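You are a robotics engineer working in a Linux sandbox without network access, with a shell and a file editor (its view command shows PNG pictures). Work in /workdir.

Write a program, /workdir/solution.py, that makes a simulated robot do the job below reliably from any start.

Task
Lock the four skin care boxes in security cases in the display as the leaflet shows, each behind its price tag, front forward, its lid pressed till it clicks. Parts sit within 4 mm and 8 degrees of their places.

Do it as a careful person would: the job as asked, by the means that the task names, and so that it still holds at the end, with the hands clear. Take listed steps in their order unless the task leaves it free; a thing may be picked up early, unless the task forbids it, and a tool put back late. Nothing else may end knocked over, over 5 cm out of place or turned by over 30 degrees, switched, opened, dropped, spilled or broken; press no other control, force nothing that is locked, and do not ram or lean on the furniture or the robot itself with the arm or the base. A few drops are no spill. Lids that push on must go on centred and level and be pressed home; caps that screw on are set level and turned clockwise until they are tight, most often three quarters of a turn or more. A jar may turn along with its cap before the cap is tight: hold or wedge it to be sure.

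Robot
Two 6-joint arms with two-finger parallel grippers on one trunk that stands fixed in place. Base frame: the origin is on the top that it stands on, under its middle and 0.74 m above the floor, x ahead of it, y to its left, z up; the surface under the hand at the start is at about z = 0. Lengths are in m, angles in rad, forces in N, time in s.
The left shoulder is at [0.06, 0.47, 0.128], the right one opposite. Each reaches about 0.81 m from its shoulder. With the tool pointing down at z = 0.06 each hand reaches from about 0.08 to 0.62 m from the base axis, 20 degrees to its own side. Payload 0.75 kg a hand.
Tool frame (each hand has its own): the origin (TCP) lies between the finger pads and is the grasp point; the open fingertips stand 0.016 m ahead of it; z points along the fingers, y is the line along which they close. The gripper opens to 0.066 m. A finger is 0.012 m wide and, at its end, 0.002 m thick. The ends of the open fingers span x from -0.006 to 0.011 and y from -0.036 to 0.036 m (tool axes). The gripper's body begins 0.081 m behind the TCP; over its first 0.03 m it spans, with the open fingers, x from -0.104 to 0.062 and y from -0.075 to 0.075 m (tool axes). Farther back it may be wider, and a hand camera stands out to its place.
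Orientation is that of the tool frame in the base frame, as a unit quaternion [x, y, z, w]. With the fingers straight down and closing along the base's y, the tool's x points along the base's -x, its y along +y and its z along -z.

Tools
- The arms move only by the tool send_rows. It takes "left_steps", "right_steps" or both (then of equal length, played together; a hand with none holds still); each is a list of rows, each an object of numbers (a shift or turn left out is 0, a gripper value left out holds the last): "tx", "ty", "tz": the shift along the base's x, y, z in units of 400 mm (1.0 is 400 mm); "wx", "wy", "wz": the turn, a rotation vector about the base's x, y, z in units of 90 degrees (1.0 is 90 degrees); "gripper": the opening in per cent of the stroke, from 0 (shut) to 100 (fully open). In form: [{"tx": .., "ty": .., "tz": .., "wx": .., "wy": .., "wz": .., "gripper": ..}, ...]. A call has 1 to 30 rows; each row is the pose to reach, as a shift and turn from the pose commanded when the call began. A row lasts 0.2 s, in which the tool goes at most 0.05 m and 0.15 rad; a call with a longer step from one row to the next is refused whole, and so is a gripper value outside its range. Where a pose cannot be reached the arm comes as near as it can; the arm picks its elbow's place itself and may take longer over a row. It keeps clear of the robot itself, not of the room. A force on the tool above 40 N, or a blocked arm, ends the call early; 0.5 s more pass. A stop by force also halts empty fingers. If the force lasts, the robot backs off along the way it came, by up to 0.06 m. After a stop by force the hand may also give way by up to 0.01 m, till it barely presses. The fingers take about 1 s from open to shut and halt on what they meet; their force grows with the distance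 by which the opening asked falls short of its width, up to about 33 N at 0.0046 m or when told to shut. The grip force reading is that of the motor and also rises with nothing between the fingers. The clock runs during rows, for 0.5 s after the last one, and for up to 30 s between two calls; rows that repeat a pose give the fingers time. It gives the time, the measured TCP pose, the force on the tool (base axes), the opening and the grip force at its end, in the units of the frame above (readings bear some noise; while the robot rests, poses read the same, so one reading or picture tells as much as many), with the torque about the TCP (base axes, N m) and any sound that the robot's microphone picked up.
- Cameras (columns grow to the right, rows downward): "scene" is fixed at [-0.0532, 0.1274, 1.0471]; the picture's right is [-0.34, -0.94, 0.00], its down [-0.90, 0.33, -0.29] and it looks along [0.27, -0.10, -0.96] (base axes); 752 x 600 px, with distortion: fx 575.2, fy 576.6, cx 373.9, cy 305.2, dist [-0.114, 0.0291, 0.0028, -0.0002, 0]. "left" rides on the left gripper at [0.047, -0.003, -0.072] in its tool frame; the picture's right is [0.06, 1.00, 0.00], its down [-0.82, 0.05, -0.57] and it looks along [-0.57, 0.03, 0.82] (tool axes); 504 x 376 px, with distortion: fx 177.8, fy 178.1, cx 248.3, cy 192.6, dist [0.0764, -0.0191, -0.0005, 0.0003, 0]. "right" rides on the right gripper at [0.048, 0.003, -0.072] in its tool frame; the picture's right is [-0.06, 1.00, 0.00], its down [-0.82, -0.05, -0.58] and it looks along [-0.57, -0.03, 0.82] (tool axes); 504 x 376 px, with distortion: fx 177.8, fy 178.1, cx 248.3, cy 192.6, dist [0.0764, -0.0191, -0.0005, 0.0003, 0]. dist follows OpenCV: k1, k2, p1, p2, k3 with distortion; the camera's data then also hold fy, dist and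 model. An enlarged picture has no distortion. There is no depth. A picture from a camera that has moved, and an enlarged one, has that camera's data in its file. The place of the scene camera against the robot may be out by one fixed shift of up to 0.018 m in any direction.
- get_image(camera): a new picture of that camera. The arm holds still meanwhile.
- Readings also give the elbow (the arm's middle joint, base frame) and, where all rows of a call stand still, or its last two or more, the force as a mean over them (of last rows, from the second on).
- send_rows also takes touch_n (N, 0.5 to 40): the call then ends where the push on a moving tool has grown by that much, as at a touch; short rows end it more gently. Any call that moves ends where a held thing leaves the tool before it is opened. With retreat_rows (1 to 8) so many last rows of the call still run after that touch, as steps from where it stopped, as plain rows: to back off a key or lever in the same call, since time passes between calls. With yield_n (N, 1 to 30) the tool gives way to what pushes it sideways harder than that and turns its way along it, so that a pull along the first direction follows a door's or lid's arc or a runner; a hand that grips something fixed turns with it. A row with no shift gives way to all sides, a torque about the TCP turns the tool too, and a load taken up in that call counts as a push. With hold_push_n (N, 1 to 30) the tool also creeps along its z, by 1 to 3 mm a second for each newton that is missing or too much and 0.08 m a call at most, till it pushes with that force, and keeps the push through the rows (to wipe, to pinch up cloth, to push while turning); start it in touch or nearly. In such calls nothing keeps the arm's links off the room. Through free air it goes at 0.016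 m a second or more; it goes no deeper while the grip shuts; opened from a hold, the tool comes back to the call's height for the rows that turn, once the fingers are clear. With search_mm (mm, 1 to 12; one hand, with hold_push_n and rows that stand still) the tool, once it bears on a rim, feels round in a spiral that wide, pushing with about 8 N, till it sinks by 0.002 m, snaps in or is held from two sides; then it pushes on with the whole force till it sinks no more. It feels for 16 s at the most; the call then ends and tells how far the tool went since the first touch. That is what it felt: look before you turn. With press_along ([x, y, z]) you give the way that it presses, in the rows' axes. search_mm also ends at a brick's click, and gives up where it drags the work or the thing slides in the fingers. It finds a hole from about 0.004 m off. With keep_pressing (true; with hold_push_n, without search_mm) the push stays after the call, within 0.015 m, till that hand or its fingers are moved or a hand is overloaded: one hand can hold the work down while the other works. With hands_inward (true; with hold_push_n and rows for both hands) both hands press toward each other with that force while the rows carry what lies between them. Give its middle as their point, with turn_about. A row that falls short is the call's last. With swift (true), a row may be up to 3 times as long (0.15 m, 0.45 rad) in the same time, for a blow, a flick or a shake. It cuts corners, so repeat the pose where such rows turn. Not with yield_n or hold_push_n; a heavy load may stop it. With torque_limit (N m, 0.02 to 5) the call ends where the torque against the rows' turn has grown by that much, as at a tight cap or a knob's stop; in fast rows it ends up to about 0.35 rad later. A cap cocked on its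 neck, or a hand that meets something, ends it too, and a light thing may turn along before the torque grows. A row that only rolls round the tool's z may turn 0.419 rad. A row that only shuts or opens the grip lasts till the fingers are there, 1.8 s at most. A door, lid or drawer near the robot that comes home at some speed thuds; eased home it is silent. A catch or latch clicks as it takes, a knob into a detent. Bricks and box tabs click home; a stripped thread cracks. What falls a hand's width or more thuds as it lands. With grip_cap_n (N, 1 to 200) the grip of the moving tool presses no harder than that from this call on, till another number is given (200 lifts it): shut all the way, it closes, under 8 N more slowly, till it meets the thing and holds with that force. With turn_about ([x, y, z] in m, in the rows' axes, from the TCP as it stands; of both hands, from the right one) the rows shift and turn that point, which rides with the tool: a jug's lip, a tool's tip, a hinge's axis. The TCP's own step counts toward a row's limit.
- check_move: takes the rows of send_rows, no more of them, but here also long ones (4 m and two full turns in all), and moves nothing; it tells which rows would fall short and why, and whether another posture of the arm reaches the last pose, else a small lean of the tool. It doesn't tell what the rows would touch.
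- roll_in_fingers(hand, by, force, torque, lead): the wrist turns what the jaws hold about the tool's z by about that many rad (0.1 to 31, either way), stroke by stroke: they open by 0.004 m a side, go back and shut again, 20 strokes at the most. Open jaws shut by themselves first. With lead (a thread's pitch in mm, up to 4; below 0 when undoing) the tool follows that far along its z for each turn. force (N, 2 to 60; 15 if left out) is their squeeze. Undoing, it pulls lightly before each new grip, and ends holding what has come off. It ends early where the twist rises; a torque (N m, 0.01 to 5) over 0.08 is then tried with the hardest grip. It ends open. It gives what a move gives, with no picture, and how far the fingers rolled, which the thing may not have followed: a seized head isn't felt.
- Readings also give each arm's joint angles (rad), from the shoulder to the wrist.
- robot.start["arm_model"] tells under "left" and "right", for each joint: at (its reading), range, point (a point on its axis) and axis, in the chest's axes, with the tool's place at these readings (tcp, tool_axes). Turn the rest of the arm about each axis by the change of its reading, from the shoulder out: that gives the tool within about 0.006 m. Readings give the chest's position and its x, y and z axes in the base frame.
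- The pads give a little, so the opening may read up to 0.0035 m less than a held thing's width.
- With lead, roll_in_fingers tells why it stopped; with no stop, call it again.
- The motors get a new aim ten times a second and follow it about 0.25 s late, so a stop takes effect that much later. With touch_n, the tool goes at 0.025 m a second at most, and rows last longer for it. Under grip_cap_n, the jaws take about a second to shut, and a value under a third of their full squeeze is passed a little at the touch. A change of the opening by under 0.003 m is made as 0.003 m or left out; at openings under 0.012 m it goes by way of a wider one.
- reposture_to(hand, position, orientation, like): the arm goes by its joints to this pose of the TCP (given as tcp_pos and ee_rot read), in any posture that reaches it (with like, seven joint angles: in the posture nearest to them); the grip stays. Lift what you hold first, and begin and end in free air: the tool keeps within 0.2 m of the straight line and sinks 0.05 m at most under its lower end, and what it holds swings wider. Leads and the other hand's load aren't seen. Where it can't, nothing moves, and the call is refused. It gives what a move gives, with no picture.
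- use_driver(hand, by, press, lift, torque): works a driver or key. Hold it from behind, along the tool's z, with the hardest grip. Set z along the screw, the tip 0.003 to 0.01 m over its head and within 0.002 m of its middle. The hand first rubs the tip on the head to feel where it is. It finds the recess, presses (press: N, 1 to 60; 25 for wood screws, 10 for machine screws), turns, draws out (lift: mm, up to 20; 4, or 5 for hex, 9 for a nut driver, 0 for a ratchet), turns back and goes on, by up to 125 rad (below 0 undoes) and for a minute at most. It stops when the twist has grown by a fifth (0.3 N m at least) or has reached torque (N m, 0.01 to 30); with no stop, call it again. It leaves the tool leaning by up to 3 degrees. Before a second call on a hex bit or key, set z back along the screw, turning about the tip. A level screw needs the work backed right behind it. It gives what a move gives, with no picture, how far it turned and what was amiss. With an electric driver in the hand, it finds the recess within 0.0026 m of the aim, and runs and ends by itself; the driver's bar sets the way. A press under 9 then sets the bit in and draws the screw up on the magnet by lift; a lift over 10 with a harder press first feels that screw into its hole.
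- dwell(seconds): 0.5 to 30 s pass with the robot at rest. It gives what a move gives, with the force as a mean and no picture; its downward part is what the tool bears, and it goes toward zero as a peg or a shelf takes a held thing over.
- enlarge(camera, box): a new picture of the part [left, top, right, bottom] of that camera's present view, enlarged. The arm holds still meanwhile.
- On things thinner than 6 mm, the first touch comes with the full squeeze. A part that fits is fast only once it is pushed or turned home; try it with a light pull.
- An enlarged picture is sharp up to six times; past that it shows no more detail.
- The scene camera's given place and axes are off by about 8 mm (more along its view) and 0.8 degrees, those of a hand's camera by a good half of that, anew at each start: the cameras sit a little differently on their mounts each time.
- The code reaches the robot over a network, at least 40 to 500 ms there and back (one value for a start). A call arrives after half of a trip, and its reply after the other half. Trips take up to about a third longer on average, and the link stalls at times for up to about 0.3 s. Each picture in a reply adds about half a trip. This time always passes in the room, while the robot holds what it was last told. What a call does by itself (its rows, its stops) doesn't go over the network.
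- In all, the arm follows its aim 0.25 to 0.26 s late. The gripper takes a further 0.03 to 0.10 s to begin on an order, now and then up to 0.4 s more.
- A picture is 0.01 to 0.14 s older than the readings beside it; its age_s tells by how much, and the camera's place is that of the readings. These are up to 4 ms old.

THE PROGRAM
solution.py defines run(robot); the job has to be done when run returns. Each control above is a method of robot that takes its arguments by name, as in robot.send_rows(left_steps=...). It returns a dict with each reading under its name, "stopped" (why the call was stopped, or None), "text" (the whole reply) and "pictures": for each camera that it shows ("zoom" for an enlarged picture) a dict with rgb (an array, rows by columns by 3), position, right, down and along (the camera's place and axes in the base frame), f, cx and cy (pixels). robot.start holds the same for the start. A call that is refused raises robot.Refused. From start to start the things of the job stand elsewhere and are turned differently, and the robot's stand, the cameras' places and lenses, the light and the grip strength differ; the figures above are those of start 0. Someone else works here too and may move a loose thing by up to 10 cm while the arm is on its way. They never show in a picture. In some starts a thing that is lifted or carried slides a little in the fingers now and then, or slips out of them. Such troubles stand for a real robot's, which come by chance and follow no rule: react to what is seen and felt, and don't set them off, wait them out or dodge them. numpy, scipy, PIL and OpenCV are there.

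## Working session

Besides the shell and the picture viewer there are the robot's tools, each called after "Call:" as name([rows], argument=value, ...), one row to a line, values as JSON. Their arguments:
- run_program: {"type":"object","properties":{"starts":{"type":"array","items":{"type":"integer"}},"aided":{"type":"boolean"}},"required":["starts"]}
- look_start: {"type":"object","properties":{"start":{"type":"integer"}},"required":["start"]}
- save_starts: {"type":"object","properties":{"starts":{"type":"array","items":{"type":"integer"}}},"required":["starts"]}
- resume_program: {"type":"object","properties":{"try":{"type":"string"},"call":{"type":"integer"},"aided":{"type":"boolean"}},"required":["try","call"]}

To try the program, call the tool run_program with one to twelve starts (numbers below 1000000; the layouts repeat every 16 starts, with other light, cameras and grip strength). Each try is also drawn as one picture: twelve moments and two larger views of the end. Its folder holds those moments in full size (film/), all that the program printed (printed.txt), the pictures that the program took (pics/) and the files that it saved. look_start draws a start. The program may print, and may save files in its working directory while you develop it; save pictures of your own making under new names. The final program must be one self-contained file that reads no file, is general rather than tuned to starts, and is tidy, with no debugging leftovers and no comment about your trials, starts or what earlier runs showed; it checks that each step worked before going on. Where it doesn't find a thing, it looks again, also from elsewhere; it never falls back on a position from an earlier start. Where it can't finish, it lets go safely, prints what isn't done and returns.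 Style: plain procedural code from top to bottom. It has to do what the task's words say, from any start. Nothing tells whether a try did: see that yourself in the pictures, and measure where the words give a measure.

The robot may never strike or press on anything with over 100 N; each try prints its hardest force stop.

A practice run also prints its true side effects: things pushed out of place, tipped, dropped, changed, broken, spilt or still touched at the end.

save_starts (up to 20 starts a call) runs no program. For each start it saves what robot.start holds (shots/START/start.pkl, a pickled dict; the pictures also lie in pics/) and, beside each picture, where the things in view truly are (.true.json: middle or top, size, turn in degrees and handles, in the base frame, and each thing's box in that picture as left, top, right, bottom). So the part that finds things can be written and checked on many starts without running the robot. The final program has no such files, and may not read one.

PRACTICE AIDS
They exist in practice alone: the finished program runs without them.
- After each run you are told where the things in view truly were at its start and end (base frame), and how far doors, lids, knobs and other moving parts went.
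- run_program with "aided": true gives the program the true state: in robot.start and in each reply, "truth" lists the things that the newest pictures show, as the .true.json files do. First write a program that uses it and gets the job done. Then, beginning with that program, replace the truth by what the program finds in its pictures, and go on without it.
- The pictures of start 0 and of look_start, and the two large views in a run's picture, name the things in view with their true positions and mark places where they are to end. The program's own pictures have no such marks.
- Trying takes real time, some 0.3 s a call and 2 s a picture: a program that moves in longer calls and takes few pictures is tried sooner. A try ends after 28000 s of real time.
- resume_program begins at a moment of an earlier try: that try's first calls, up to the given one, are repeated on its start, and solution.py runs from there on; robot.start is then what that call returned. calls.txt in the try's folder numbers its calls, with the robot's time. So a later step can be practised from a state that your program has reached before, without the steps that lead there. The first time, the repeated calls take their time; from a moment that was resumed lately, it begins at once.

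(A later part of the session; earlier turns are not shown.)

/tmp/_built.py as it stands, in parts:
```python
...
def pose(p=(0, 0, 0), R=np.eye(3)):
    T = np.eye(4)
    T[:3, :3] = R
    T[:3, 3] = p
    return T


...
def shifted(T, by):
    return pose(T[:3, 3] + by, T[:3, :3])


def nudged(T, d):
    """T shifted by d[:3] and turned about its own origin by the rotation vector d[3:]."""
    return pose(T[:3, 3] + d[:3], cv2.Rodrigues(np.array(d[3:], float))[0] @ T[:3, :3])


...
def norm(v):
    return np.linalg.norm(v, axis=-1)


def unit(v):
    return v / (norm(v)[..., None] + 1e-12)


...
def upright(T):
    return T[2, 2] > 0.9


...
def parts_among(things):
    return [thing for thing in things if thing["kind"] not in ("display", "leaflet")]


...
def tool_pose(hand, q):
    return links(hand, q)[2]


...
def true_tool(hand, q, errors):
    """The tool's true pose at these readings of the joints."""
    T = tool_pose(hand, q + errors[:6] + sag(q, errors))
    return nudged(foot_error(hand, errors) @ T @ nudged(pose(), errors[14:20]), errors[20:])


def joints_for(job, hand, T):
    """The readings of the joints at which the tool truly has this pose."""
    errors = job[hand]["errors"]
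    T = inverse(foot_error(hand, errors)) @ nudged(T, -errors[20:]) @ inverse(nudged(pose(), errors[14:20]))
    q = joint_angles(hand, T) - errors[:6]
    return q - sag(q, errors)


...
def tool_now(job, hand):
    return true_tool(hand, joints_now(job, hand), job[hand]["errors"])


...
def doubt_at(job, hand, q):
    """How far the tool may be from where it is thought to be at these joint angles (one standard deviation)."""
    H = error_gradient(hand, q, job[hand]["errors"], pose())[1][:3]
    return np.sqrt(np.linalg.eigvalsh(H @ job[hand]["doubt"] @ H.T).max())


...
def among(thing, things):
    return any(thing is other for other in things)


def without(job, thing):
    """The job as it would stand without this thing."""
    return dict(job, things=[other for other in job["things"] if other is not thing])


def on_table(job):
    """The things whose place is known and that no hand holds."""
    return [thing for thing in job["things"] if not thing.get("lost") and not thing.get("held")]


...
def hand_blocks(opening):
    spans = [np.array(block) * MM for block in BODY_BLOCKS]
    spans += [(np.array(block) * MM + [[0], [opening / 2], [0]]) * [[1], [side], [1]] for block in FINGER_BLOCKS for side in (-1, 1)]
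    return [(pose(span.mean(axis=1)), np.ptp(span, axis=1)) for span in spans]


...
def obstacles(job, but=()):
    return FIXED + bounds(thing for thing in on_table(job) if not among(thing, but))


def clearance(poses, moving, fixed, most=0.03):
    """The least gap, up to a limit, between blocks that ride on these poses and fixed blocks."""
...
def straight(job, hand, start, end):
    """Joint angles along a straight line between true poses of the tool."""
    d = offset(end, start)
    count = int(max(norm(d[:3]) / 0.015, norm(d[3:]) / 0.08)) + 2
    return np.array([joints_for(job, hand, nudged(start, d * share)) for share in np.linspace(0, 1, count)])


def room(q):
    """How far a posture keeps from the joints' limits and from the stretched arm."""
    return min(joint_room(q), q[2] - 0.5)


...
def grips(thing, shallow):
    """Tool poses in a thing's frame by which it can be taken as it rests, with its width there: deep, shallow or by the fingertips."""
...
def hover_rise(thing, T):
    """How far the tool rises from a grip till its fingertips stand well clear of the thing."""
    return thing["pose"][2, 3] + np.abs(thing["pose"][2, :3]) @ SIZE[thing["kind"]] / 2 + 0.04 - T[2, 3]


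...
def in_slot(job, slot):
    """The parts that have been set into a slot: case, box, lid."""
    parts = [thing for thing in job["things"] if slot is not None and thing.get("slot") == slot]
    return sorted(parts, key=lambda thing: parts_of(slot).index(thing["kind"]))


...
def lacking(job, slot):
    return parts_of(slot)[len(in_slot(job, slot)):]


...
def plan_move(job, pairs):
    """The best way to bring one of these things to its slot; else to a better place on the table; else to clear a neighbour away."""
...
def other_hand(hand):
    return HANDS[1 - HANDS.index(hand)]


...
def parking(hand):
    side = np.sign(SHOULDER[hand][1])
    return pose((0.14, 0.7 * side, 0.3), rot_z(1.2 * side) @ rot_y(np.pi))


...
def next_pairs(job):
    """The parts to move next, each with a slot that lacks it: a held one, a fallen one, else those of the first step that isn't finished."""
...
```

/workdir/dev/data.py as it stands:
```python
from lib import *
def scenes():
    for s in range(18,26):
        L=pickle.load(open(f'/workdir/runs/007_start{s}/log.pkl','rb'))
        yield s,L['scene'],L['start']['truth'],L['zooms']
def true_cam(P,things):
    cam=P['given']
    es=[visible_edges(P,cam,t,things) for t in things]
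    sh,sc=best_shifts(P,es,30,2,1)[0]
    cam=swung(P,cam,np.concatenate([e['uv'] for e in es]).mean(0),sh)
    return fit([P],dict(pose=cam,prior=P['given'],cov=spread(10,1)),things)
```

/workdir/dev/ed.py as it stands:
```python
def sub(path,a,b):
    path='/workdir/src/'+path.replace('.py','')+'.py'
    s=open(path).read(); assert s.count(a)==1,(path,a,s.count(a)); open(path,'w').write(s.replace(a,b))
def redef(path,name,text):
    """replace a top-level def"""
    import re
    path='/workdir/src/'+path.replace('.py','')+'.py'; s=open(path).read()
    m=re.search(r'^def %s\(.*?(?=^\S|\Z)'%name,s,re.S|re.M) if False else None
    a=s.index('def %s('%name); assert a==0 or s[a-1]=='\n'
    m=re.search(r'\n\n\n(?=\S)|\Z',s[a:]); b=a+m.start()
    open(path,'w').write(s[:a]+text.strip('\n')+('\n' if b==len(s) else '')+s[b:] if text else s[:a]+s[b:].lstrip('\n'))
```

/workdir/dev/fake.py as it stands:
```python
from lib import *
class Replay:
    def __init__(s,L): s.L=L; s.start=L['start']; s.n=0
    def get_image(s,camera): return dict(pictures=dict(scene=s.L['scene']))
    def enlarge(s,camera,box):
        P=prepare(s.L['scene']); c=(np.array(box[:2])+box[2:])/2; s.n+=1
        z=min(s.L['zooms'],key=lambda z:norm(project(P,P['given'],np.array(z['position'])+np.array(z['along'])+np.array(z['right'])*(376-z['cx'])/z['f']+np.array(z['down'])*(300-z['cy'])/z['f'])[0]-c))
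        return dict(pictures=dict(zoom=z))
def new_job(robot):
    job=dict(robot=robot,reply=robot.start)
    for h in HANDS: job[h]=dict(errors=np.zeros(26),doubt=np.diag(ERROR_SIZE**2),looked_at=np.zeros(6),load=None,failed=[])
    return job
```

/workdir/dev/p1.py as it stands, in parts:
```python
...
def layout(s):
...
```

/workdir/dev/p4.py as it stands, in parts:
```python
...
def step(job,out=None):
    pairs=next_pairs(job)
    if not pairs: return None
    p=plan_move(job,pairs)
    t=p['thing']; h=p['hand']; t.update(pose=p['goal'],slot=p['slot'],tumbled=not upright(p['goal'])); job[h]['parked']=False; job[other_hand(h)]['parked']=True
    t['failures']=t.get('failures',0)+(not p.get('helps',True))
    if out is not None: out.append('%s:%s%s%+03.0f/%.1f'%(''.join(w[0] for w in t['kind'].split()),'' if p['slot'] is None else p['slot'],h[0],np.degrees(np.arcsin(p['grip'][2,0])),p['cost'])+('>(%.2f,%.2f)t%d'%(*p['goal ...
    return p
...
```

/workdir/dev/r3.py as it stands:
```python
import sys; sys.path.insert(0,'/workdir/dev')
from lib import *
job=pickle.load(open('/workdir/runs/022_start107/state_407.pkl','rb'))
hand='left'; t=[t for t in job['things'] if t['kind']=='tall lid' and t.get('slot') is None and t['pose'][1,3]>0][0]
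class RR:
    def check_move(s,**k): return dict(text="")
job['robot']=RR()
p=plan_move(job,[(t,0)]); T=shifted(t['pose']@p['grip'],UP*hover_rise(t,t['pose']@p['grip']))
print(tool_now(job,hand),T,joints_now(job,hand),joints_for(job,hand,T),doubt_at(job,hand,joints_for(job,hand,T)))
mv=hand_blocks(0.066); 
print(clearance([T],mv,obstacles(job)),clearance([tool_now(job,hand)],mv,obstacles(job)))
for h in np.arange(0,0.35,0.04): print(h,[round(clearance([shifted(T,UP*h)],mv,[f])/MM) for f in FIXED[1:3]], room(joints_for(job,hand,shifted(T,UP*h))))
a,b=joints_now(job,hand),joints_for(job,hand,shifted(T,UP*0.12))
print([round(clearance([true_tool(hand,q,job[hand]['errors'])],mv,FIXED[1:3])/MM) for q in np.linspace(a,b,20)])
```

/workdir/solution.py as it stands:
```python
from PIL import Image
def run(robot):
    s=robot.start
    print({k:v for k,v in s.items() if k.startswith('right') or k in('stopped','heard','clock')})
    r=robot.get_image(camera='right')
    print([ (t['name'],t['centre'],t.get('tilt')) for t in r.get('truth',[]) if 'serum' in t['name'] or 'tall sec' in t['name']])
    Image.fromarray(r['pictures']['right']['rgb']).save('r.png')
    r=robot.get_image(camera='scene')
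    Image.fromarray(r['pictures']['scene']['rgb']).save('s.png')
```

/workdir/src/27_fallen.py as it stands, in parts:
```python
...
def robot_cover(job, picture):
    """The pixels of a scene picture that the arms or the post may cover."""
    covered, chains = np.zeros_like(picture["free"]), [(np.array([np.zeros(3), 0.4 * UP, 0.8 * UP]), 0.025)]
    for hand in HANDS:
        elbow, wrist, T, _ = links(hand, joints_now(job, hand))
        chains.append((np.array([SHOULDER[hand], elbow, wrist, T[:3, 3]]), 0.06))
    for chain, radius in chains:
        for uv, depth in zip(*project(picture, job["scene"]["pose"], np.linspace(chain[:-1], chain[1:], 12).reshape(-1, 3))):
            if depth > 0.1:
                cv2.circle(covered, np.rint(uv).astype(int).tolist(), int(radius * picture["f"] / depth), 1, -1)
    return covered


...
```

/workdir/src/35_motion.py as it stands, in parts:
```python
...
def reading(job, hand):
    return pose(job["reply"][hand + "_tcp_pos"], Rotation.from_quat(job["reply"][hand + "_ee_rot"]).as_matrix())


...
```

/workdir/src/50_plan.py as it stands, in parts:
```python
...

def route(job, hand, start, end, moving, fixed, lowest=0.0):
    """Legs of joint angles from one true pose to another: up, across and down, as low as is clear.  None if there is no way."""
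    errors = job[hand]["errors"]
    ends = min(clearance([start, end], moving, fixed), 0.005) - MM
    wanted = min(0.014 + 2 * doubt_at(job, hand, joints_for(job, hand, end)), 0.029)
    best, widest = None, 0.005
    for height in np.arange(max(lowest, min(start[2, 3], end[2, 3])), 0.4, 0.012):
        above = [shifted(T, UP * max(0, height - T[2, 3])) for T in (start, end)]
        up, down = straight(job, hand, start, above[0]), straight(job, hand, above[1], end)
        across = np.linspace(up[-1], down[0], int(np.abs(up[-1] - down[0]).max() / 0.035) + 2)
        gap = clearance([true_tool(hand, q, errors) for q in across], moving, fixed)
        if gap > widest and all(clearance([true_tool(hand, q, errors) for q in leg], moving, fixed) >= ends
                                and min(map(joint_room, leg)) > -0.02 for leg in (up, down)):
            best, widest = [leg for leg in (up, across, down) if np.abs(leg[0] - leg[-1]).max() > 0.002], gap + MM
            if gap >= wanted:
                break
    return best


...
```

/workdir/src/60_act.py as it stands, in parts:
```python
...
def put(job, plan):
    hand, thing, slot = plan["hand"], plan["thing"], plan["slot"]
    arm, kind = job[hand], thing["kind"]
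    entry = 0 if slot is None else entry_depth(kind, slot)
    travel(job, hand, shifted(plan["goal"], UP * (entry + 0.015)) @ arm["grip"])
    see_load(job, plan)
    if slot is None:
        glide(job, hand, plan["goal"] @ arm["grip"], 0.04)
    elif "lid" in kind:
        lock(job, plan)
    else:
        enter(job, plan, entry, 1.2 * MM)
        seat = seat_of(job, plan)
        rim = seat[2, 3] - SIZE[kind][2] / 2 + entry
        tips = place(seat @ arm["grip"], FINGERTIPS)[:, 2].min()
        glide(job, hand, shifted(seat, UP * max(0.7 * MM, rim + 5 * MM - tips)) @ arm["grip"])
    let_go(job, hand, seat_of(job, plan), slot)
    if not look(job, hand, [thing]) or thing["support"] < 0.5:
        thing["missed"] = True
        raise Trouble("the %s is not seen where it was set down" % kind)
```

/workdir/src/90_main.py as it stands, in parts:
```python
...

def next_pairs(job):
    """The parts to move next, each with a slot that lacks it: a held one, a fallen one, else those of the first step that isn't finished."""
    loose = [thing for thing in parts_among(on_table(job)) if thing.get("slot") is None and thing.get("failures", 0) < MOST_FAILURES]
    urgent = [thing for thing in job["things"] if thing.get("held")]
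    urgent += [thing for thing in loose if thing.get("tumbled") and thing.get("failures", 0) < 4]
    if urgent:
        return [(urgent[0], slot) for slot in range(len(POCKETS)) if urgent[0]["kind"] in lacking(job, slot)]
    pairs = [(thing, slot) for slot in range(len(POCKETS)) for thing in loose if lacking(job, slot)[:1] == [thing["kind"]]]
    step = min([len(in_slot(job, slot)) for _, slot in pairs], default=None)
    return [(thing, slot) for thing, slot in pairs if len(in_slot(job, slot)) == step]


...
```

View /workdir/view/a.png

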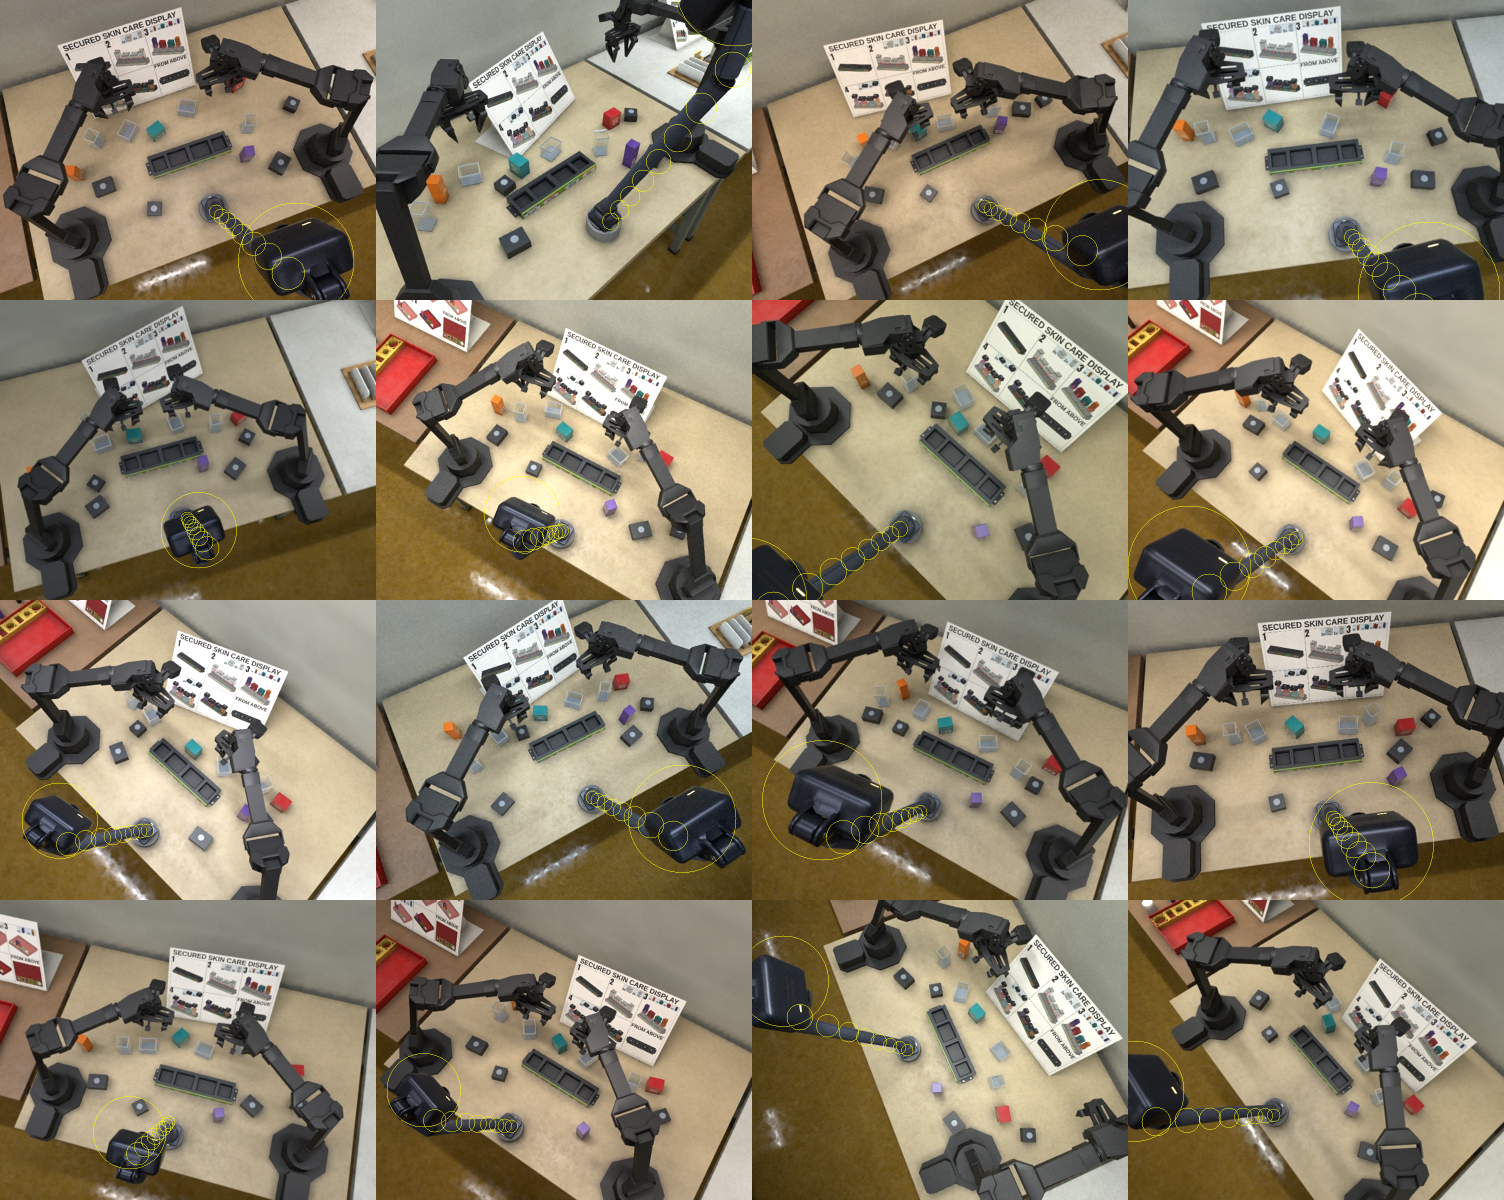

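```bash
cd /workdir; python - <<'EOF'
import sys; sys.path.insert(0,'/workdir/dev')
from ed import *
sub('60_act','''max(0.7 * MM, rim + 5 * MM - tips)''','''max(0.7 * MM, rim + 11 * MM - tips)''')
sub('27_fallen','''    """The pixels of a scene picture that the arms or the post may cover."""
    covered, chains = np.zeros_like(picture["free"]), [(np.array([np.zeros(3), 0.4 * UP, 0.8 * UP]), 0.025)]
''','''    """The pixels of a scene picture that the arms, the post or its head may cover."""
    covered = np.zeros_like(picture["free"])
    chains = [(np.array([(0, 0, 0.03), (-0.075, 0, 0.3), (-0.15, 0, 0.58)]), 0.025), (np.array([(-0.12, -0.02, 0.68), (-0.12, 0.02, 0.68)]), 0.055)]
''')
sub('50_plan','''    best, widest = None, 0.005
    for height in np.arange(max(lowest, min(start[2, 3], end[2, 3])), 0.4, 0.012):
        above = [shifted(T, UP * max(0, height - T[2, 3])) for T in (start, end)]
        up, down = straight(job, hand, start, above[0]), straight(job, hand, above[1], end)
        across = np.linspace(up[-1], down[0], int(np.abs(up[-1] - down[0]).max() / 0.035) + 2)
''','''    best, widest = None, 0.005
    for swerve, height in itertools.product((0, 0.05), np.arange(max(lowest, min(start[2, 3], end[2, 3])), 0.4, 0.012)):
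        above = [shifted(T, UP * max(0, height - T[2, 3])) for T in (start, end)]
        up, down = straight(job, hand, start, above[0]), straight(job, hand, above[1], end)
        across = np.linspace(up[-1], down[0], int(np.abs(up[-1] - down[0]).max() / 0.035) + 2)
        if swerve:
            across = swerved(job, hand, across, swerve)
            if best and widest > 0.012 or min(map(joint_room, across)) < 0:
                continue
''')
sub('50_plan','''def route(job''','''def swerved(job, hand, line, by):
    """A line of joint angles whose middle keeps so much farther from the post."""
    poses = [true_tool(hand, q, job[hand]["errors"]) for q in line]
    bulges = by * np.sin(np.linspace(0, np.pi, len(line)))
    return np.array([joints_for(job, hand, shifted(T, bulge * unit(T[:3, 3] * [1, 1, 0]))) for T, bulge in zip(poses, bulges)])


def route(job''')
redef('90_main','next_pairs','''def next_pairs(job):
    """The parts to move next, each with a slot that lacks it: a held one, a fallen one, else those of the first step that isn't finished."""
    loose = [thing for thing in parts_among(on_table(job)) if thing.get("slot") is None and thing.get("failures", 0) < MOST_FAILURES]
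    strays = [thing for thing in loose if thing.get("tumbled") and thing.get("failures", 0) < 4]
    for thing in [thing for thing in job["things"] if thing.get("held")] + [thing for thing in strays if not upright(thing["pose"])]:
        return [(thing, slot) for slot in range(len(POCKETS)) if thing["kind"] in lacking(job, slot)]
    pairs = [(thing, slot) for slot in range(len(POCKETS)) for thing in loose if lacking(job, slot)[:1] == [thing["kind"]]]
    pairs = [(thing, slot) for thing, slot in pairs if len(in_slot(job, slot)) == min(len(in_slot(job, other)) for _, other in pairs)]
    return [pair for pair in pairs if among(pair[0], strays)] or pairs
''')
EOF
sed -i 's/^for h in np.arange.*//' dev/r3.py; cat >> dev/r3.py <<'EOF'
legs=route(job,hand,tool_now(job,hand),T,mv,obstacles(job)); print([len(l) for l in legs], [round(clearance([true_tool(hand,q,job[hand]['errors'])],mv,obstacles(job))/MM) for l in legs for q in l])
EOF
python dev/r3.py | tail -1
```

```text
[2, 17, 6] [21, 30, 30, 30, 30, 26, 16, 12, 13, 13, 13, 13, 16, 30, 18, 22, 23, 24, 24, 24, 24, 24, 24, 24, 23]
```

```bash
cd /workdir; python - <<'EOF'
import sys; sys.path.insert(0,'/workdir/dev')
from ed import *
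sub('50_plan','''    for swerve, height in itertools.product((0, 0.05), np.arange(max(lowest, min(start[2, 3], end[2, 3])), 0.4, 0.012)):
        above''','''    for swerve, height in itertools.product((0, 0.07), np.arange(max(lowest, min(start[2, 3], end[2, 3])), 0.4, 0.012)):
        if widest > (min(wanted, 0.014) if swerve else wanted):
            break
        above''')
sub('50_plan','''        if swerve:
            across = swerved(job, hand, across, swerve)
            if best and widest > 0.012 or min(map(joint_room, across)) < 0:
                continue
''','''        across = swerved(job, hand, across, swerve) if swerve else across
''')
sub('50_plan','''        if gap > widest and all(clearance([true_tool(hand, q, errors) for q in leg], moving, fixed) >= ends
                                and min(map(joint_room, leg)) > -0.02 for leg in (up, down)):
            best, widest = [leg for leg in (up, across, down) if np.abs(leg[0] - leg[-1]).max() > 0.002], gap + MM
            if gap >= wanted:
                break
''','''        if gap > widest and min(map(joint_room, np.r_[up, across, down])) > -0.02 and all(
                clearance([true_tool(hand, q, errors) for q in leg], moving, fixed) >= ends for leg in (up, down)):
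            best, widest = [leg for leg in (up, across, down) if np.abs(leg[0] - leg[-1]).max() > 0.002], gap + MM
''')
sub('50_plan','''    wanted = min(0.014 + 2 * doubt_at(job, hand, joints_for(job, hand, end)), 0.029)''','''    wanted = min(0.015 + 2 * doubt_at(job, hand, joints_for(job, hand, end)), 0.03)''')
sub('50_plan','''        if widest > (min(wanted, 0.014) if swerve else wanted):''','''        if widest > (0.014 if swerve else wanted):''')
EOF
python dev/r3.py | tail -1
cat > dev/p5.py <<'EOF'
import sys; sys.path.insert(0,'/workdir/dev')
from p1 import *
class RR:
    n=0
    def check_move(s,**k): s.n+=1; return dict(text="")
def at(job,h,T):
    q=joints_for(job,h,T); T=tool_pose(h,q); job['reply'][h+'_tcp_pos']=T[:3,3]; job['reply'][h+'_ee_rot']=Rotation.from_matrix(T[:3,:3]).as_quat(); job[h]['command']=T
for seed in range(int(sys.argv[1]),int(sys.argv[2])):
    rng=np.random.default_rng(seed); s=int(rng.integers(16))
    job=layout(s); t0=time.time(); out=[]; job['robot']=RR(); [t.update(read=True) for t in job['things']]; job['reply']={}
    far=int(rng.integers(12))
    for i,t in enumerate(parts_among(job['things'])):
        for _ in range(100):
            a=rng.uniform(0,7); T=nudged(t['pose'],np.r_[rng.normal(0,0.015,2)+(i==far)*rng.uniform(0.04,0.1)*np.array([np.cos(a),np.sin(a)]),0,0,0,rng.uniform(0,7) if rng.random()<0.5 else rng.normal(0,0.4)])
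            if clearance([T],[(pose(),SIZE[t['kind']])],obstacles(job,[t])[1:])>0.015 and T[0,3]>0.02 and min(norm(T[:3,3]-SHOULDER[h]) for h in HANDS)>0.19: t['pose']=T; break
    for h in HANDS: job[h].update(parked=True); at(job,h,parking(h))
    n=0; bad=0
    for k in range(30):
        pairs=next_pairs(job)
        if not pairs: break
        try: p=plan_move(job,pairs)
        except Trouble as e: t=pairs[0][0]; out.append('NONE(%s %s)'%(t['kind'],t['pose'][:2,3].round(2))); t['failures']=t.get('failures',0)+1; continue
        t=p['thing']; h=p['hand']; o=other_hand(h); tag=''
        if not job[o]['parked']:
            if route(job,o,tool_now(job,o),parking(o),hand_blocks(0.066),obstacles(job),0.2) is None: tag+='!park'
            at(job,o,parking(o)); job[o]['parked']=True
        T=t['pose']@p['grip']
        if route(job,h,tool_now(job,h),shifted(T,UP*hover_rise(t,T)),hand_blocks(0.066),obstacles(job)) is None: tag+='!way'
        t.update(pose=p['goal'],slot=p['slot']); job[h]['parked']=False; T=t['pose']@p['grip']; at(job,h,shifted(T,UP*hover_rise(t,T)))
        t['failures']=t.get('failures',0)+(not p.get('helps',True)); n+=1
        if p['slot'] is None or p['cost']>3.3 or tag: out.append('%s:%s%s%+03.0f/%.1f'%(''.join(w[0] for w in t['kind'].split()),'' if p['slot'] is None else p['slot'],h[0],np.degrees(np.arcsin(p['grip'][2,0])),p['cost'])+('>(%.2f,%.2f)'%tuple(p['goal'][:2,3]) if p['slot'] is None else '')+tag)
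    left=[t for t in parts_among(job['things']) if t.get('slot') is None]
    print('FAIL' if left else 'ok  ',seed,'L%d'%s,n,' '.join(out).replace('+00','').replace('-00',''),'%.0fs'%(time.time()-t0),flush=True)
EOF
(timeout 560 python dev/p5.py 0 40 > /tmp/p4a.txt 2>&1 &  timeout 560 python dev/p5.py 40 80 > /tmp/p4b.txt 2>&1; wait); cat /tmp/p4a.txt /tmp/p4b.txt | wc -l;  cat /tmp/p4a.txt /tmp/p4b.txt | grep -e FAIL -e '!' -e NONE -e Err| cut -c1-330;  cat /tmp/p4a.txt /tmp/p4b.txt | awk '{print $4}' | sort -n | uniq -c
```

```text
[3, 17, 6] [21, 30, 30, 30, 30, 30, 30, 24, 24, 25, 25, 25, 25, 25, 30, 30, 30, 30, 28, 24, 24, 24, 24, 24, 24, 23]
80
FAIL 52 L15 9 NONE(wide case [0.48 0.21]) NONE(wide case [0.48 0.21]) NONE(wide case [0.48 0.21]) NONE(wide case [0.48 0.21]) NONE(wide case [0.48 0.21]) NONE(wide case [0.48 0.21]) NONE(wide case [0.48 0.21]) NONE(wide case [0.48 0.21]) s:r/2.0>(0.12,0.00) 5s
ok   55 L15 14 wc:l+45/9.8>(0.46,0.24)!way s:r/2.0>(0.12,0.00) nc:r-09/2.3>(0.14,0.00) 10s
ok   60 L2 15 tc:l/2.0>(0.26,0.24) wc:1l-27/6.0 nc:1r-09/0.3!park dc:l/2.0>(0.14,0.00) 10s
FAIL 78 L11 12 wc:l-54/10.7>(0.34,-0.14) NONE(wide lid [0.21 0.41]) NONE(wide lid [0.21 0.41]) NONE(wide lid [0.21 0.41]) NONE(wide lid [0.21 0.41]) NONE(wide lid [0.21 0.41]) NONE(wide lid [0.21 0.41]) NONE(wide lid [0.21 0.41]) NONE(wide lid [0.21 0.41]) 5s
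      1 9
      1 11
     39 12
     28 13
      8 14
      3 15
```

```bash
cd /workdir; cat >> dev/p5.py <<'EOF'
    if left and len(sys.argv)>3:
        t=[t for t in left if t.get('failures')][0]; print(t['kind'],t['pose'][:3,3],np.degrees(np.arctan2(t['pose'][1,0],t['pose'][0,0])))
        names=['table','post','pf']+['foot']*6+[x['kind'] for x in on_table(without(job,t))]; fixed=obstacles(job,[t])
        for h in HANDS:
            for grip,width in grips(t,0):
                T=t['pose']@grip; rise=hover_rise(t,T); mv=hand_blocks(min(STROKE,width+0.02))
                r=min(room(joints_for(job,h,shifted(T,UP*k))) for k in(0,rise))
                g=[clearance([shifted(T,UP*k) for k in np.linspace(0,rise,4)],mv,[f]) for f in fixed[1:]]
                if r>-0.1: print(h,'%4.0f'%np.degrees(np.arcsin(grip[2,0])),T[:2,0].round(1),'room %.2f'%r,names[1+np.argmin(g)],'%.0f'%(min(g)/MM),joints_for(job,h,T).round(1))
EOF
python dev/p5.py 52 53 v | cut -c1-150; python dev/p5.py 78 79 v | cut -c1-150
```

```text
FAIL 52 L15 9 NONE(wide case [0.48 0.21]) NONE(wide case [0.48 0.21]) NONE(wide case [0.48 0.21]) NONE(wide case [0.48 0.21]) NONE(wide case [0.48 0.2
wide case [0.481 0.207 0.025] -153.1397169897358
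left  -54 [0.5 0.3] room -0.08 leaflet 2 [-0.3  1.2  0.5 -0.7  2.1  2.2]
left  -45 [0.6 0.3] room 0.10 leaflet -1 [-0.3  1.   0.7 -0.6  1.9  2.3]
left  -36 [0.7 0.4] room 0.27 leaflet -5 [-0.4  0.9  0.9 -0.5  1.8  2.3]
left  -27 [0.8 0.4] room 0.39 leaflet -7 [-0.4  0.8  1.  -0.4  1.6  2.3]
left  -18 [0.8 0.4] room 0.48 leaflet -11 [-0.5  0.7  1.1 -0.3  1.5  2.3]
left   -9 [0.9 0.4] room 0.56 leaflet -14 [-0.5  0.6  1.2 -0.1  1.3  2.2]
left    0 [0.9 0.5] room 0.62 leaflet -14 [-0.6  0.6  1.4  0.   1.2  2.1]
left    9 [0.9 0.4] room 0.67 leaflet -15 [-0.6  0.5  1.4  0.2  1.1  2. ]
left   18 [0.8 0.4] room 0.70 leaflet -15 [-0.7  0.5  1.5  0.3  1.   1.8]
left   27 [0.8 0.4] room 0.72 leaflet -15 [-0.7  0.5  1.6  0.5  1.   1.6]
left   36 [0.7 0.4] room 0.71 tall lid -18 [-0.8  0.5  1.7  0.8  0.9  1.4]
left   45 [0.6 0.3] room 0.62 tall lid -36 [-0.9  0.5  1.7  1.   1.   1.2]
left   54 [0.5 0.3] room 0.43 tall lid -36 [-0.9  0.6  1.7  1.2  1.   1. ]
left  -54 [-0.5 -0.3] room 0.43 tall lid -23 [-0.9  0.5  1.7  1.2  1.  -2.1]
left  -45 [-0.6 -0.3] room 0.62 leaflet -7 [-0.8  0.5  1.7  1.   1.  -1.9]
left  -36 [-0.7 -0.4] room 0.71 leaflet -13 [-0.8  0.5  1.7  0.8  0.9 -1.7]
left  -27 [-0.8 -0.4] room 0.71 leaflet -15 [-0.7  0.5  1.6  0.5  1.  -1.5]
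left  -18 [-0.8 -0.4] room 0.70 leaflet -15 [-0.7  0.5  1.5  0.3  1.  -1.3]
left   -9 [-0.9 -0.4] room 0.66 leaflet -15 [-0.6  0.5  1.4  0.2  1.1 -1.1]
left    0 [-0.9 -0.5] room 0.61 leaflet -14 [-0.6  0.6  1.3  0.   1.2 -1. ]
left    9 [-0.9 -0.4] room 0.55 leaflet -14 [-0.5  0.7  1.2 -0.1  1.4 -0.9]
left   18 [-0.8 -0.4] room 0.47 leaflet -9 [-0.5  0.7  1.1 -0.2  1.5 -0.9]
left   27 [-0.8 -0.4] room 0.37 leaflet -5 [-0.4  0.8  1.  -0.4  1.6 -0.8]
left   36 [-0.7 -0.4] room 0.24 leaflet -4 [-0.4  0.9  0.8 -0.5  1.8 -0.8]
left   45 [-0.6 -0.3] room 0.05 leaflet -0 [-0.3  1.1  0.7 -0.6  2.  -0.9]
left   54 [-0.5 -0.3] room -0.08 leaflet 3 [-0.3  1.2  0.4 -0.7  2.1 -1. ]
right  -45 [0.6 0.3] room -0.08 leaflet -1 [ 0.9  1.2  0.4  0.4  2.2 -2.6]
right  -36 [0.7 0.4] room -0.08 leaflet -5 [ 0.9  1.2  0.4  0.3  2.1 -2.6]
right  -27 [0.8 0.4] room -0.08 leaflet -7 [ 1.   1.2  0.4  0.2  2.  -2.6]
right  -18 [0.8 0.4] room -0.08 leaflet -11 [ 1.   1.1  0.4  0.2  1.9 -2.6]
right   -9 [0.9 0.4] room -0.08 leaflet -14 [ 1.   1.1  0.4  0.1  1.7 -2.6]
right    0 [0.9 0.5] room -0.08 leaflet -14 [ 1.   1.1  0.4  0.   1.6 -2.6]
right    9 [0.9 0.4] room -0.08 leaflet -15 [ 1.   1.1  0.4 -0.1  1.5 -2.6]
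right   18 [0.8 0.4] room -0.08 leaflet -15 [ 1.1  1.1  0.4 -0.2  1.3 -2.5]
right   27 [0.8 0.4] room -0.08 leaflet -15 [ 1.1  1.1  0.4 -0.3  1.2 -2.5]
right   36 [0.7 0.4] room -0.08 tall lid -18 [ 1.1  1.2  0.4 -0.4  1.1 -2.4]
right   45 [0.6 0.3] room -0.08 tall lid -36 [ 1.1  1.2  0.4 -0.6  0.9 -2.3]
right   54 [0.5 0.3] room -0.08 tall lid -36 [ 1.1  1.2  0.4 -0.8  0.8 -2.1]
right  -54 [-0.5 -0.3] room -0.08 tall lid -23 [ 1.1  1.2  0.4 -0.7  0.8  1. ]
right  -45 [-0.6 -0.3] room -0.08 leaflet -7 [ 1.1  1.2  0.4 -0.6  0.9  0.8]
right  -36 [-0.7 -0.4] room -0.08 leaflet -13 [ 1.1  1.2  0.4 -0.4  1.1  0.7]
right  -27 [-0.8 -0.4] room -0.08 leaflet -15 [ 1.1  1.1  0.4 -0.3  1.2  0.7]
right  -18 [-0.8 -0.4] room -0.08 leaflet -15 [ 1.1  1.1  0.4 -0.2  1.3  0.6]
right   -9 [-0.9 -0.4] room -0.08 leaflet -15 [ 1.   1.1  0.4 -0.1  1.5  0.6]
right    0 [-0.9 -0.5] room -0.08 leaflet -14 [1.  1.1 0.4 0.  1.6 0.5]
right    9 [-0.9 -0.4] room -0.08 leaflet -14 [1.  1.1 0.4 0.1 1.7 0.5]
right   18 [-0.8 -0.4] room -0.08 leaflet -9 [1.  1.1 0.4 0.2 1.9 0.5]
right   27 [-0.8 -0.4] room -0.08 leaflet -5 [1.  1.2 0.4 0.2 2.  0.5]
right   36 [-0.7 -0.4] room -0.08 leaflet -4 [0.9 1.2 0.4 0.3 2.1 0.6]
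right   45 [-0.6 -0.3] room -0.08 leaflet -0 [0.9 1.2 0.4 0.4 2.2 0.6]
FAIL 78 L11 12 wc:l-54/10.7>(0.34,-0.14) NONE(wide lid [0.21 0.41]) NONE(wide lid [0.21 0.41]) NONE(wide lid [0.21 0.41]) NONE(wide lid [0.21 0.41]) N
wide lid [0.207 0.409 0.017] -93.36153385205021
left  -54 [0.  0.6] room 0.19 foot -4 [ 0.6  0.1  2.7 -0.8  1.2  2.8]
left  -45 [0.  0.7] room 0.32 foot -5 [ 0.5 -0.1  2.7 -0.7  1.1  2.7]
left  -36 [0.  0.8] room 0.30 foot -5 [ 0.4 -0.2  2.8 -0.7  1.   2.5]
left  -27 [0.1 0.9] room 0.29 foot -6 [ 0.2 -0.3  2.8 -0.6  0.9  2.2]
left  -18 [0.1 0.9] room 0.30 foot -6 [ 0.  -0.4  2.8 -0.4  0.9  1.9]
left   -9 [0.1 1. ] room 0.31 foot -6 [-0.2 -0.4  2.7 -0.2  0.8  1.6]
left    0 [0.1 1. ] room 0.34 foot -6 [-0.4 -0.4  2.7  0.   0.8  1.2]
left    9 [0.1 1. ] room 0.38 foot -6 [-0.6 -0.3  2.7  0.2  0.9  0.9]
left   18 [0.1 0.9] room 0.42 foot -6 [-0.7 -0.2  2.6  0.3  1.   0.7]
left   27 [0.1 0.9] room 0.47 foot -6 [-0.8 -0.1  2.6  0.4  1.1  0.5]
left   36 [0.  0.8] room 0.52 foot -6 [-0.9 -0.   2.5  0.4  1.2  0.4]
left   45 [0.  0.7] room 0.57 foot -4 [-1.   0.1  2.5  0.5  1.3  0.3]
left   54 [0.  0.6] room 0.63 tall lid -12 [-1.   0.2  2.4  0.5  1.4  0.3]
left  -54 [-0.  -0.6] room 0.15 foot 1 [-1.   0.2  2.4  0.5  1.4 -2.9]
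left  -45 [-0.  -0.7] room 0.22 foot -6 [-1.   0.1  2.5  0.5  1.3 -2.8]
left  -36 [-0.  -0.8] room 0.32 foot -6 [-0.9 -0.   2.5  0.4  1.2 -2.7]
left  -27 [-0.1 -0.9] room 0.44 foot -6 [-0.8 -0.2  2.6  0.4  1.1 -2.6]
left  -18 [-0.1 -0.9] room 0.41 foot -6 [-0.7 -0.3  2.6  0.3  1.  -2.4]
left   -9 [-0.1 -1. ] room 0.37 foot -6 [-0.6 -0.3  2.7  0.2  0.9 -2.2]
left    0 [-0.1 -1. ] room 0.33 foot -6 [-0.4 -0.4  2.7  0.   0.8 -1.9]
left    9 [-0.1 -1. ] room 0.31 foot -6 [-0.2 -0.4  2.7 -0.2  0.8 -1.5]
left   18 [-0.1 -0.9] room 0.29 foot -6 [ 0.  -0.4  2.8 -0.4  0.9 -1.2]
left   27 [-0.1 -0.9] room 0.29 foot -6 [ 0.2 -0.3  2.8 -0.6  0.9 -0.9]
left   36 [-0.  -0.8] room 0.30 foot -5 [ 0.4 -0.2  2.8 -0.7  1.  -0.6]
left   45 [-0.  -0.7] room 0.32 foot -5 [ 0.5 -0.1  2.7 -0.7  1.1 -0.4]
left   54 [-0.  -0.6] room 0.35 foot -6 [ 0.6  0.1  2.7 -0.8  1.2 -0.3]
right  -36 [0.  0.8] room -0.08 foot -5 [ 1.4  1.2  0.4 -0.1  2.1  3. ]
right  -27 [0.1 0.9] room -0.08 foot -6 [ 1.4  1.2  0.4 -0.   2.   3. ]
right  -18 [0.1 0.9] room -0.08 foot -6 [ 1.4  1.2  0.4 -0.   1.9  3. ]
right   -9 [0.1 1. ] room -0.08 foot -6 [ 1.4  1.2  0.4 -0.   1.7  3. ]
right    0 [0.1 1. ] room -0.08 foot -6 [1.4 1.2 0.4 0.  1.6 3. ]
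right    9 [0.1 1. ] room -0.08 foot -6 [1.4 1.2 0.4 0.  1.4 3. ]
right   18 [0.1 0.9] room -0.08 foot -6 [1.4 1.2 0.4 0.  1.3 3. ]
right   27 [0.1 0.9] room -0.08 foot -6 [1.4 1.2 0.4 0.1 1.1 3. ]
right   36 [0.  0.8] room -0.08 foot -6 [1.4 1.2 0.4 0.1 0.9 3. ]
right   45 [0.  0.7] room -0.08 foot -4 [1.4 1.2 0.4 0.1 0.7 2.9]
right   54 [0.  0.6] room -0.08 tall lid -12 [1.4 1.2 0.4 0.2 0.5 2.9]
right  -54 [-0.  -0.6] room -0.08 foot 1 [ 1.4  1.2  0.4  0.2  0.5 -0.3]
right  -45 [-0.  -0.7] room -0.08 foot -6 [ 1.4  1.2  0.4  0.1  0.7 -0.2]
right  -36 [-0.  -0.8] room -0.08 foot -6 [ 1.4  1.2  0.4  0.1  0.9 -0.2]
right  -27 [-0.1 -0.9] room -0.08 foot -6 [ 1.4  1.2  0.4  0.1  1.1 -0.1]
right  -18 [-0.1 -0.9] room -0.08 foot -6 [ 1.4  1.2  0.4  0.   1.3 -0.1]
right   -9 [-0.1 -1. ] room -0.08 foot -6 [ 1.4  1.2  0.4  0.   1.4 -0.1]
right    0 [-0.1 -1. ] room -0.08 foot -6 [ 1.4  1.2  0.4  0.   1.6 -0.1]
right    9 [-0.1 -1. ] room -0.08 foot -6 [ 1.4  1.2  0.4 -0.   1.7 -0.1]
right   18 [-0.1 -0.9] room -0.08 foot -6 [ 1.4  1.2  0.4 -0.   1.9 -0.1]
right   27 [-0.1 -0.9] room -0.08 foot -6 [ 1.4  1.2  0.4 -0.   2.  -0.1]
right   36 [-0.  -0.8] room -0.08 foot -5 [ 1.4  1.2  0.4 -0.1  2.1 -0.1]
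```

```bash
cd /workdir; ls; cat build.sh; wc -l src/*; diff -r src /tmp/src_v5 | head -200
```

```text
__pycache__
build.sh
dev
pics
runs
shots
solution.py
src
start0
view
#!/bin/sh
cd /workdir
if [ "$1" = final ]; then cat src/*.py > solution.py; else cat src/*.py $2 dev/harness.py > solution.py; fi
python -m py_compile solution.py && wc -l solution.py
    82 src/00_head.py
   139 src/10_models.py
   243 src/20_vision.py
   214 src/25_search.py
   163 src/27_fallen.py
    52 src/30_arm.py
    88 src/35_motion.py
   224 src/40_eyes.py
   339 src/50_plan.py
   221 src/60_act.py
   147 src/70_find.py
   116 src/90_main.py
  2028 total
diff -r src/00_head.py /tmp/src_v5/00_head.py
82a83
> 
diff -r src/10_models.py /tmp/src_v5/10_models.py
2d1
< 
diff -r src/20_vision.py /tmp/src_v5/20_vision.py
2d1
< 
diff -r src/27_fallen.py /tmp/src_v5/27_fallen.py
26,28c26,27
<     """The pixels of a scene picture that the arms, the post or its head may cover."""
<     covered = np.zeros_like(picture["free"])
<     chains = [(np.array([(0, 0, 0.03), (-0.075, 0, 0.3), (-0.15, 0, 0.58)]), 0.025), (np.array([(-0.12, -0.02, 0.68), (-0.12, 0.02, 0.68)]), 0.055)]
---
>     """The pixels of a scene picture that the arms or the post may cover."""
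>     covered, chains = np.zeros_like(picture["free"]), [(np.array([np.zeros(3), 0.4 * UP, 0.8 * UP]), 0.025)]
diff -r src/30_arm.py /tmp/src_v5/30_arm.py
2d1
< 
52a52
> 
diff -r src/35_motion.py /tmp/src_v5/35_motion.py
2d1
< 
88a88
> 
diff -r src/50_plan.py /tmp/src_v5/50_plan.py
58,64d57
< def swerved(job, hand, line, by):
<     """A line of joint angles whose middle keeps so much farther from the post."""
<     poses = [true_tool(hand, q, job[hand]["errors"]) for q in line]
<     bulges = by * np.sin(np.linspace(0, np.pi, len(line)))
<     return np.array([joints_for(job, hand, shifted(T, bulge * unit(T[:3, 3] * [1, 1, 0]))) for T, bulge in zip(poses, bulges)])
< 
< 
69c62
<     wanted = min(0.015 + 2 * doubt_at(job, hand, joints_for(job, hand, end)), 0.03)
---
>     wanted = min(0.014 + 2 * doubt_at(job, hand, joints_for(job, hand, end)), 0.029)
71,73c64
<     for swerve, height in itertools.product((0, 0.07), np.arange(max(lowest, min(start[2, 3], end[2, 3])), 0.4, 0.012)):
<         if widest > (0.014 if swerve else wanted):
<             break
---
>     for height in np.arange(max(lowest, min(start[2, 3], end[2, 3])), 0.4, 0.012):
77d67
<         across = swerved(job, hand, across, swerve) if swerve else across
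79,80c69,70
<         if gap > widest and min(map(joint_room, np.r_[up, across, down])) > -0.02 and all(
<                 clearance([true_tool(hand, q, errors) for q in leg], moving, fixed) >= ends for leg in (up, down)):
---
>         if gap > widest and all(clearance([true_tool(hand, q, errors) for q in leg], moving, fixed) >= ends
>                                 and min(map(joint_room, leg)) > -0.02 for leg in (up, down)):
81a72,73
>             if gap >= wanted:
>                 break
diff -r src/60_act.py /tmp/src_v5/60_act.py
217c217
<         glide(job, hand, shifted(seat, UP * max(0.7 * MM, rim + 11 * MM - tips)) @ arm["grip"])
---
>         glide(job, hand, shifted(seat, UP * max(0.7 * MM, rim + 5 * MM - tips)) @ arm["grip"])
diff -r src/90_main.py /tmp/src_v5/90_main.py
30,32c30,33
<     strays = [thing for thing in loose if thing.get("tumbled") and thing.get("failures", 0) < 4]
<     for thing in [thing for thing in job["things"] if thing.get("held")] + [thing for thing in strays if not upright(thing["pose"])]:
<         return [(thing, slot) for slot in range(len(POCKETS)) if thing["kind"] in lacking(job, slot)]
---
>     urgent = [thing for thing in job["things"] if thing.get("held")]
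>     urgent += [thing for thing in loose if thing.get("tumbled") and thing.get("failures", 0) < 4]
>     if urgent:
>         return [(urgent[0], slot) for slot in range(len(POCKETS)) if urgent[0]["kind"] in lacking(job, slot)]
34,35c35,36
<     pairs = [(thing, slot) for thing, slot in pairs if len(in_slot(job, slot)) == min(len(in_slot(job, other)) for _, other in pairs)]
<     return [pair for pair in pairs if among(pair[0], strays)] or pairs
---
>     step = min([len(in_slot(job, slot)) for _, slot in pairs], default=None)
>     return [(thing, slot) for thing, slot in pairs if len(in_slot(job, slot)) == step]
```

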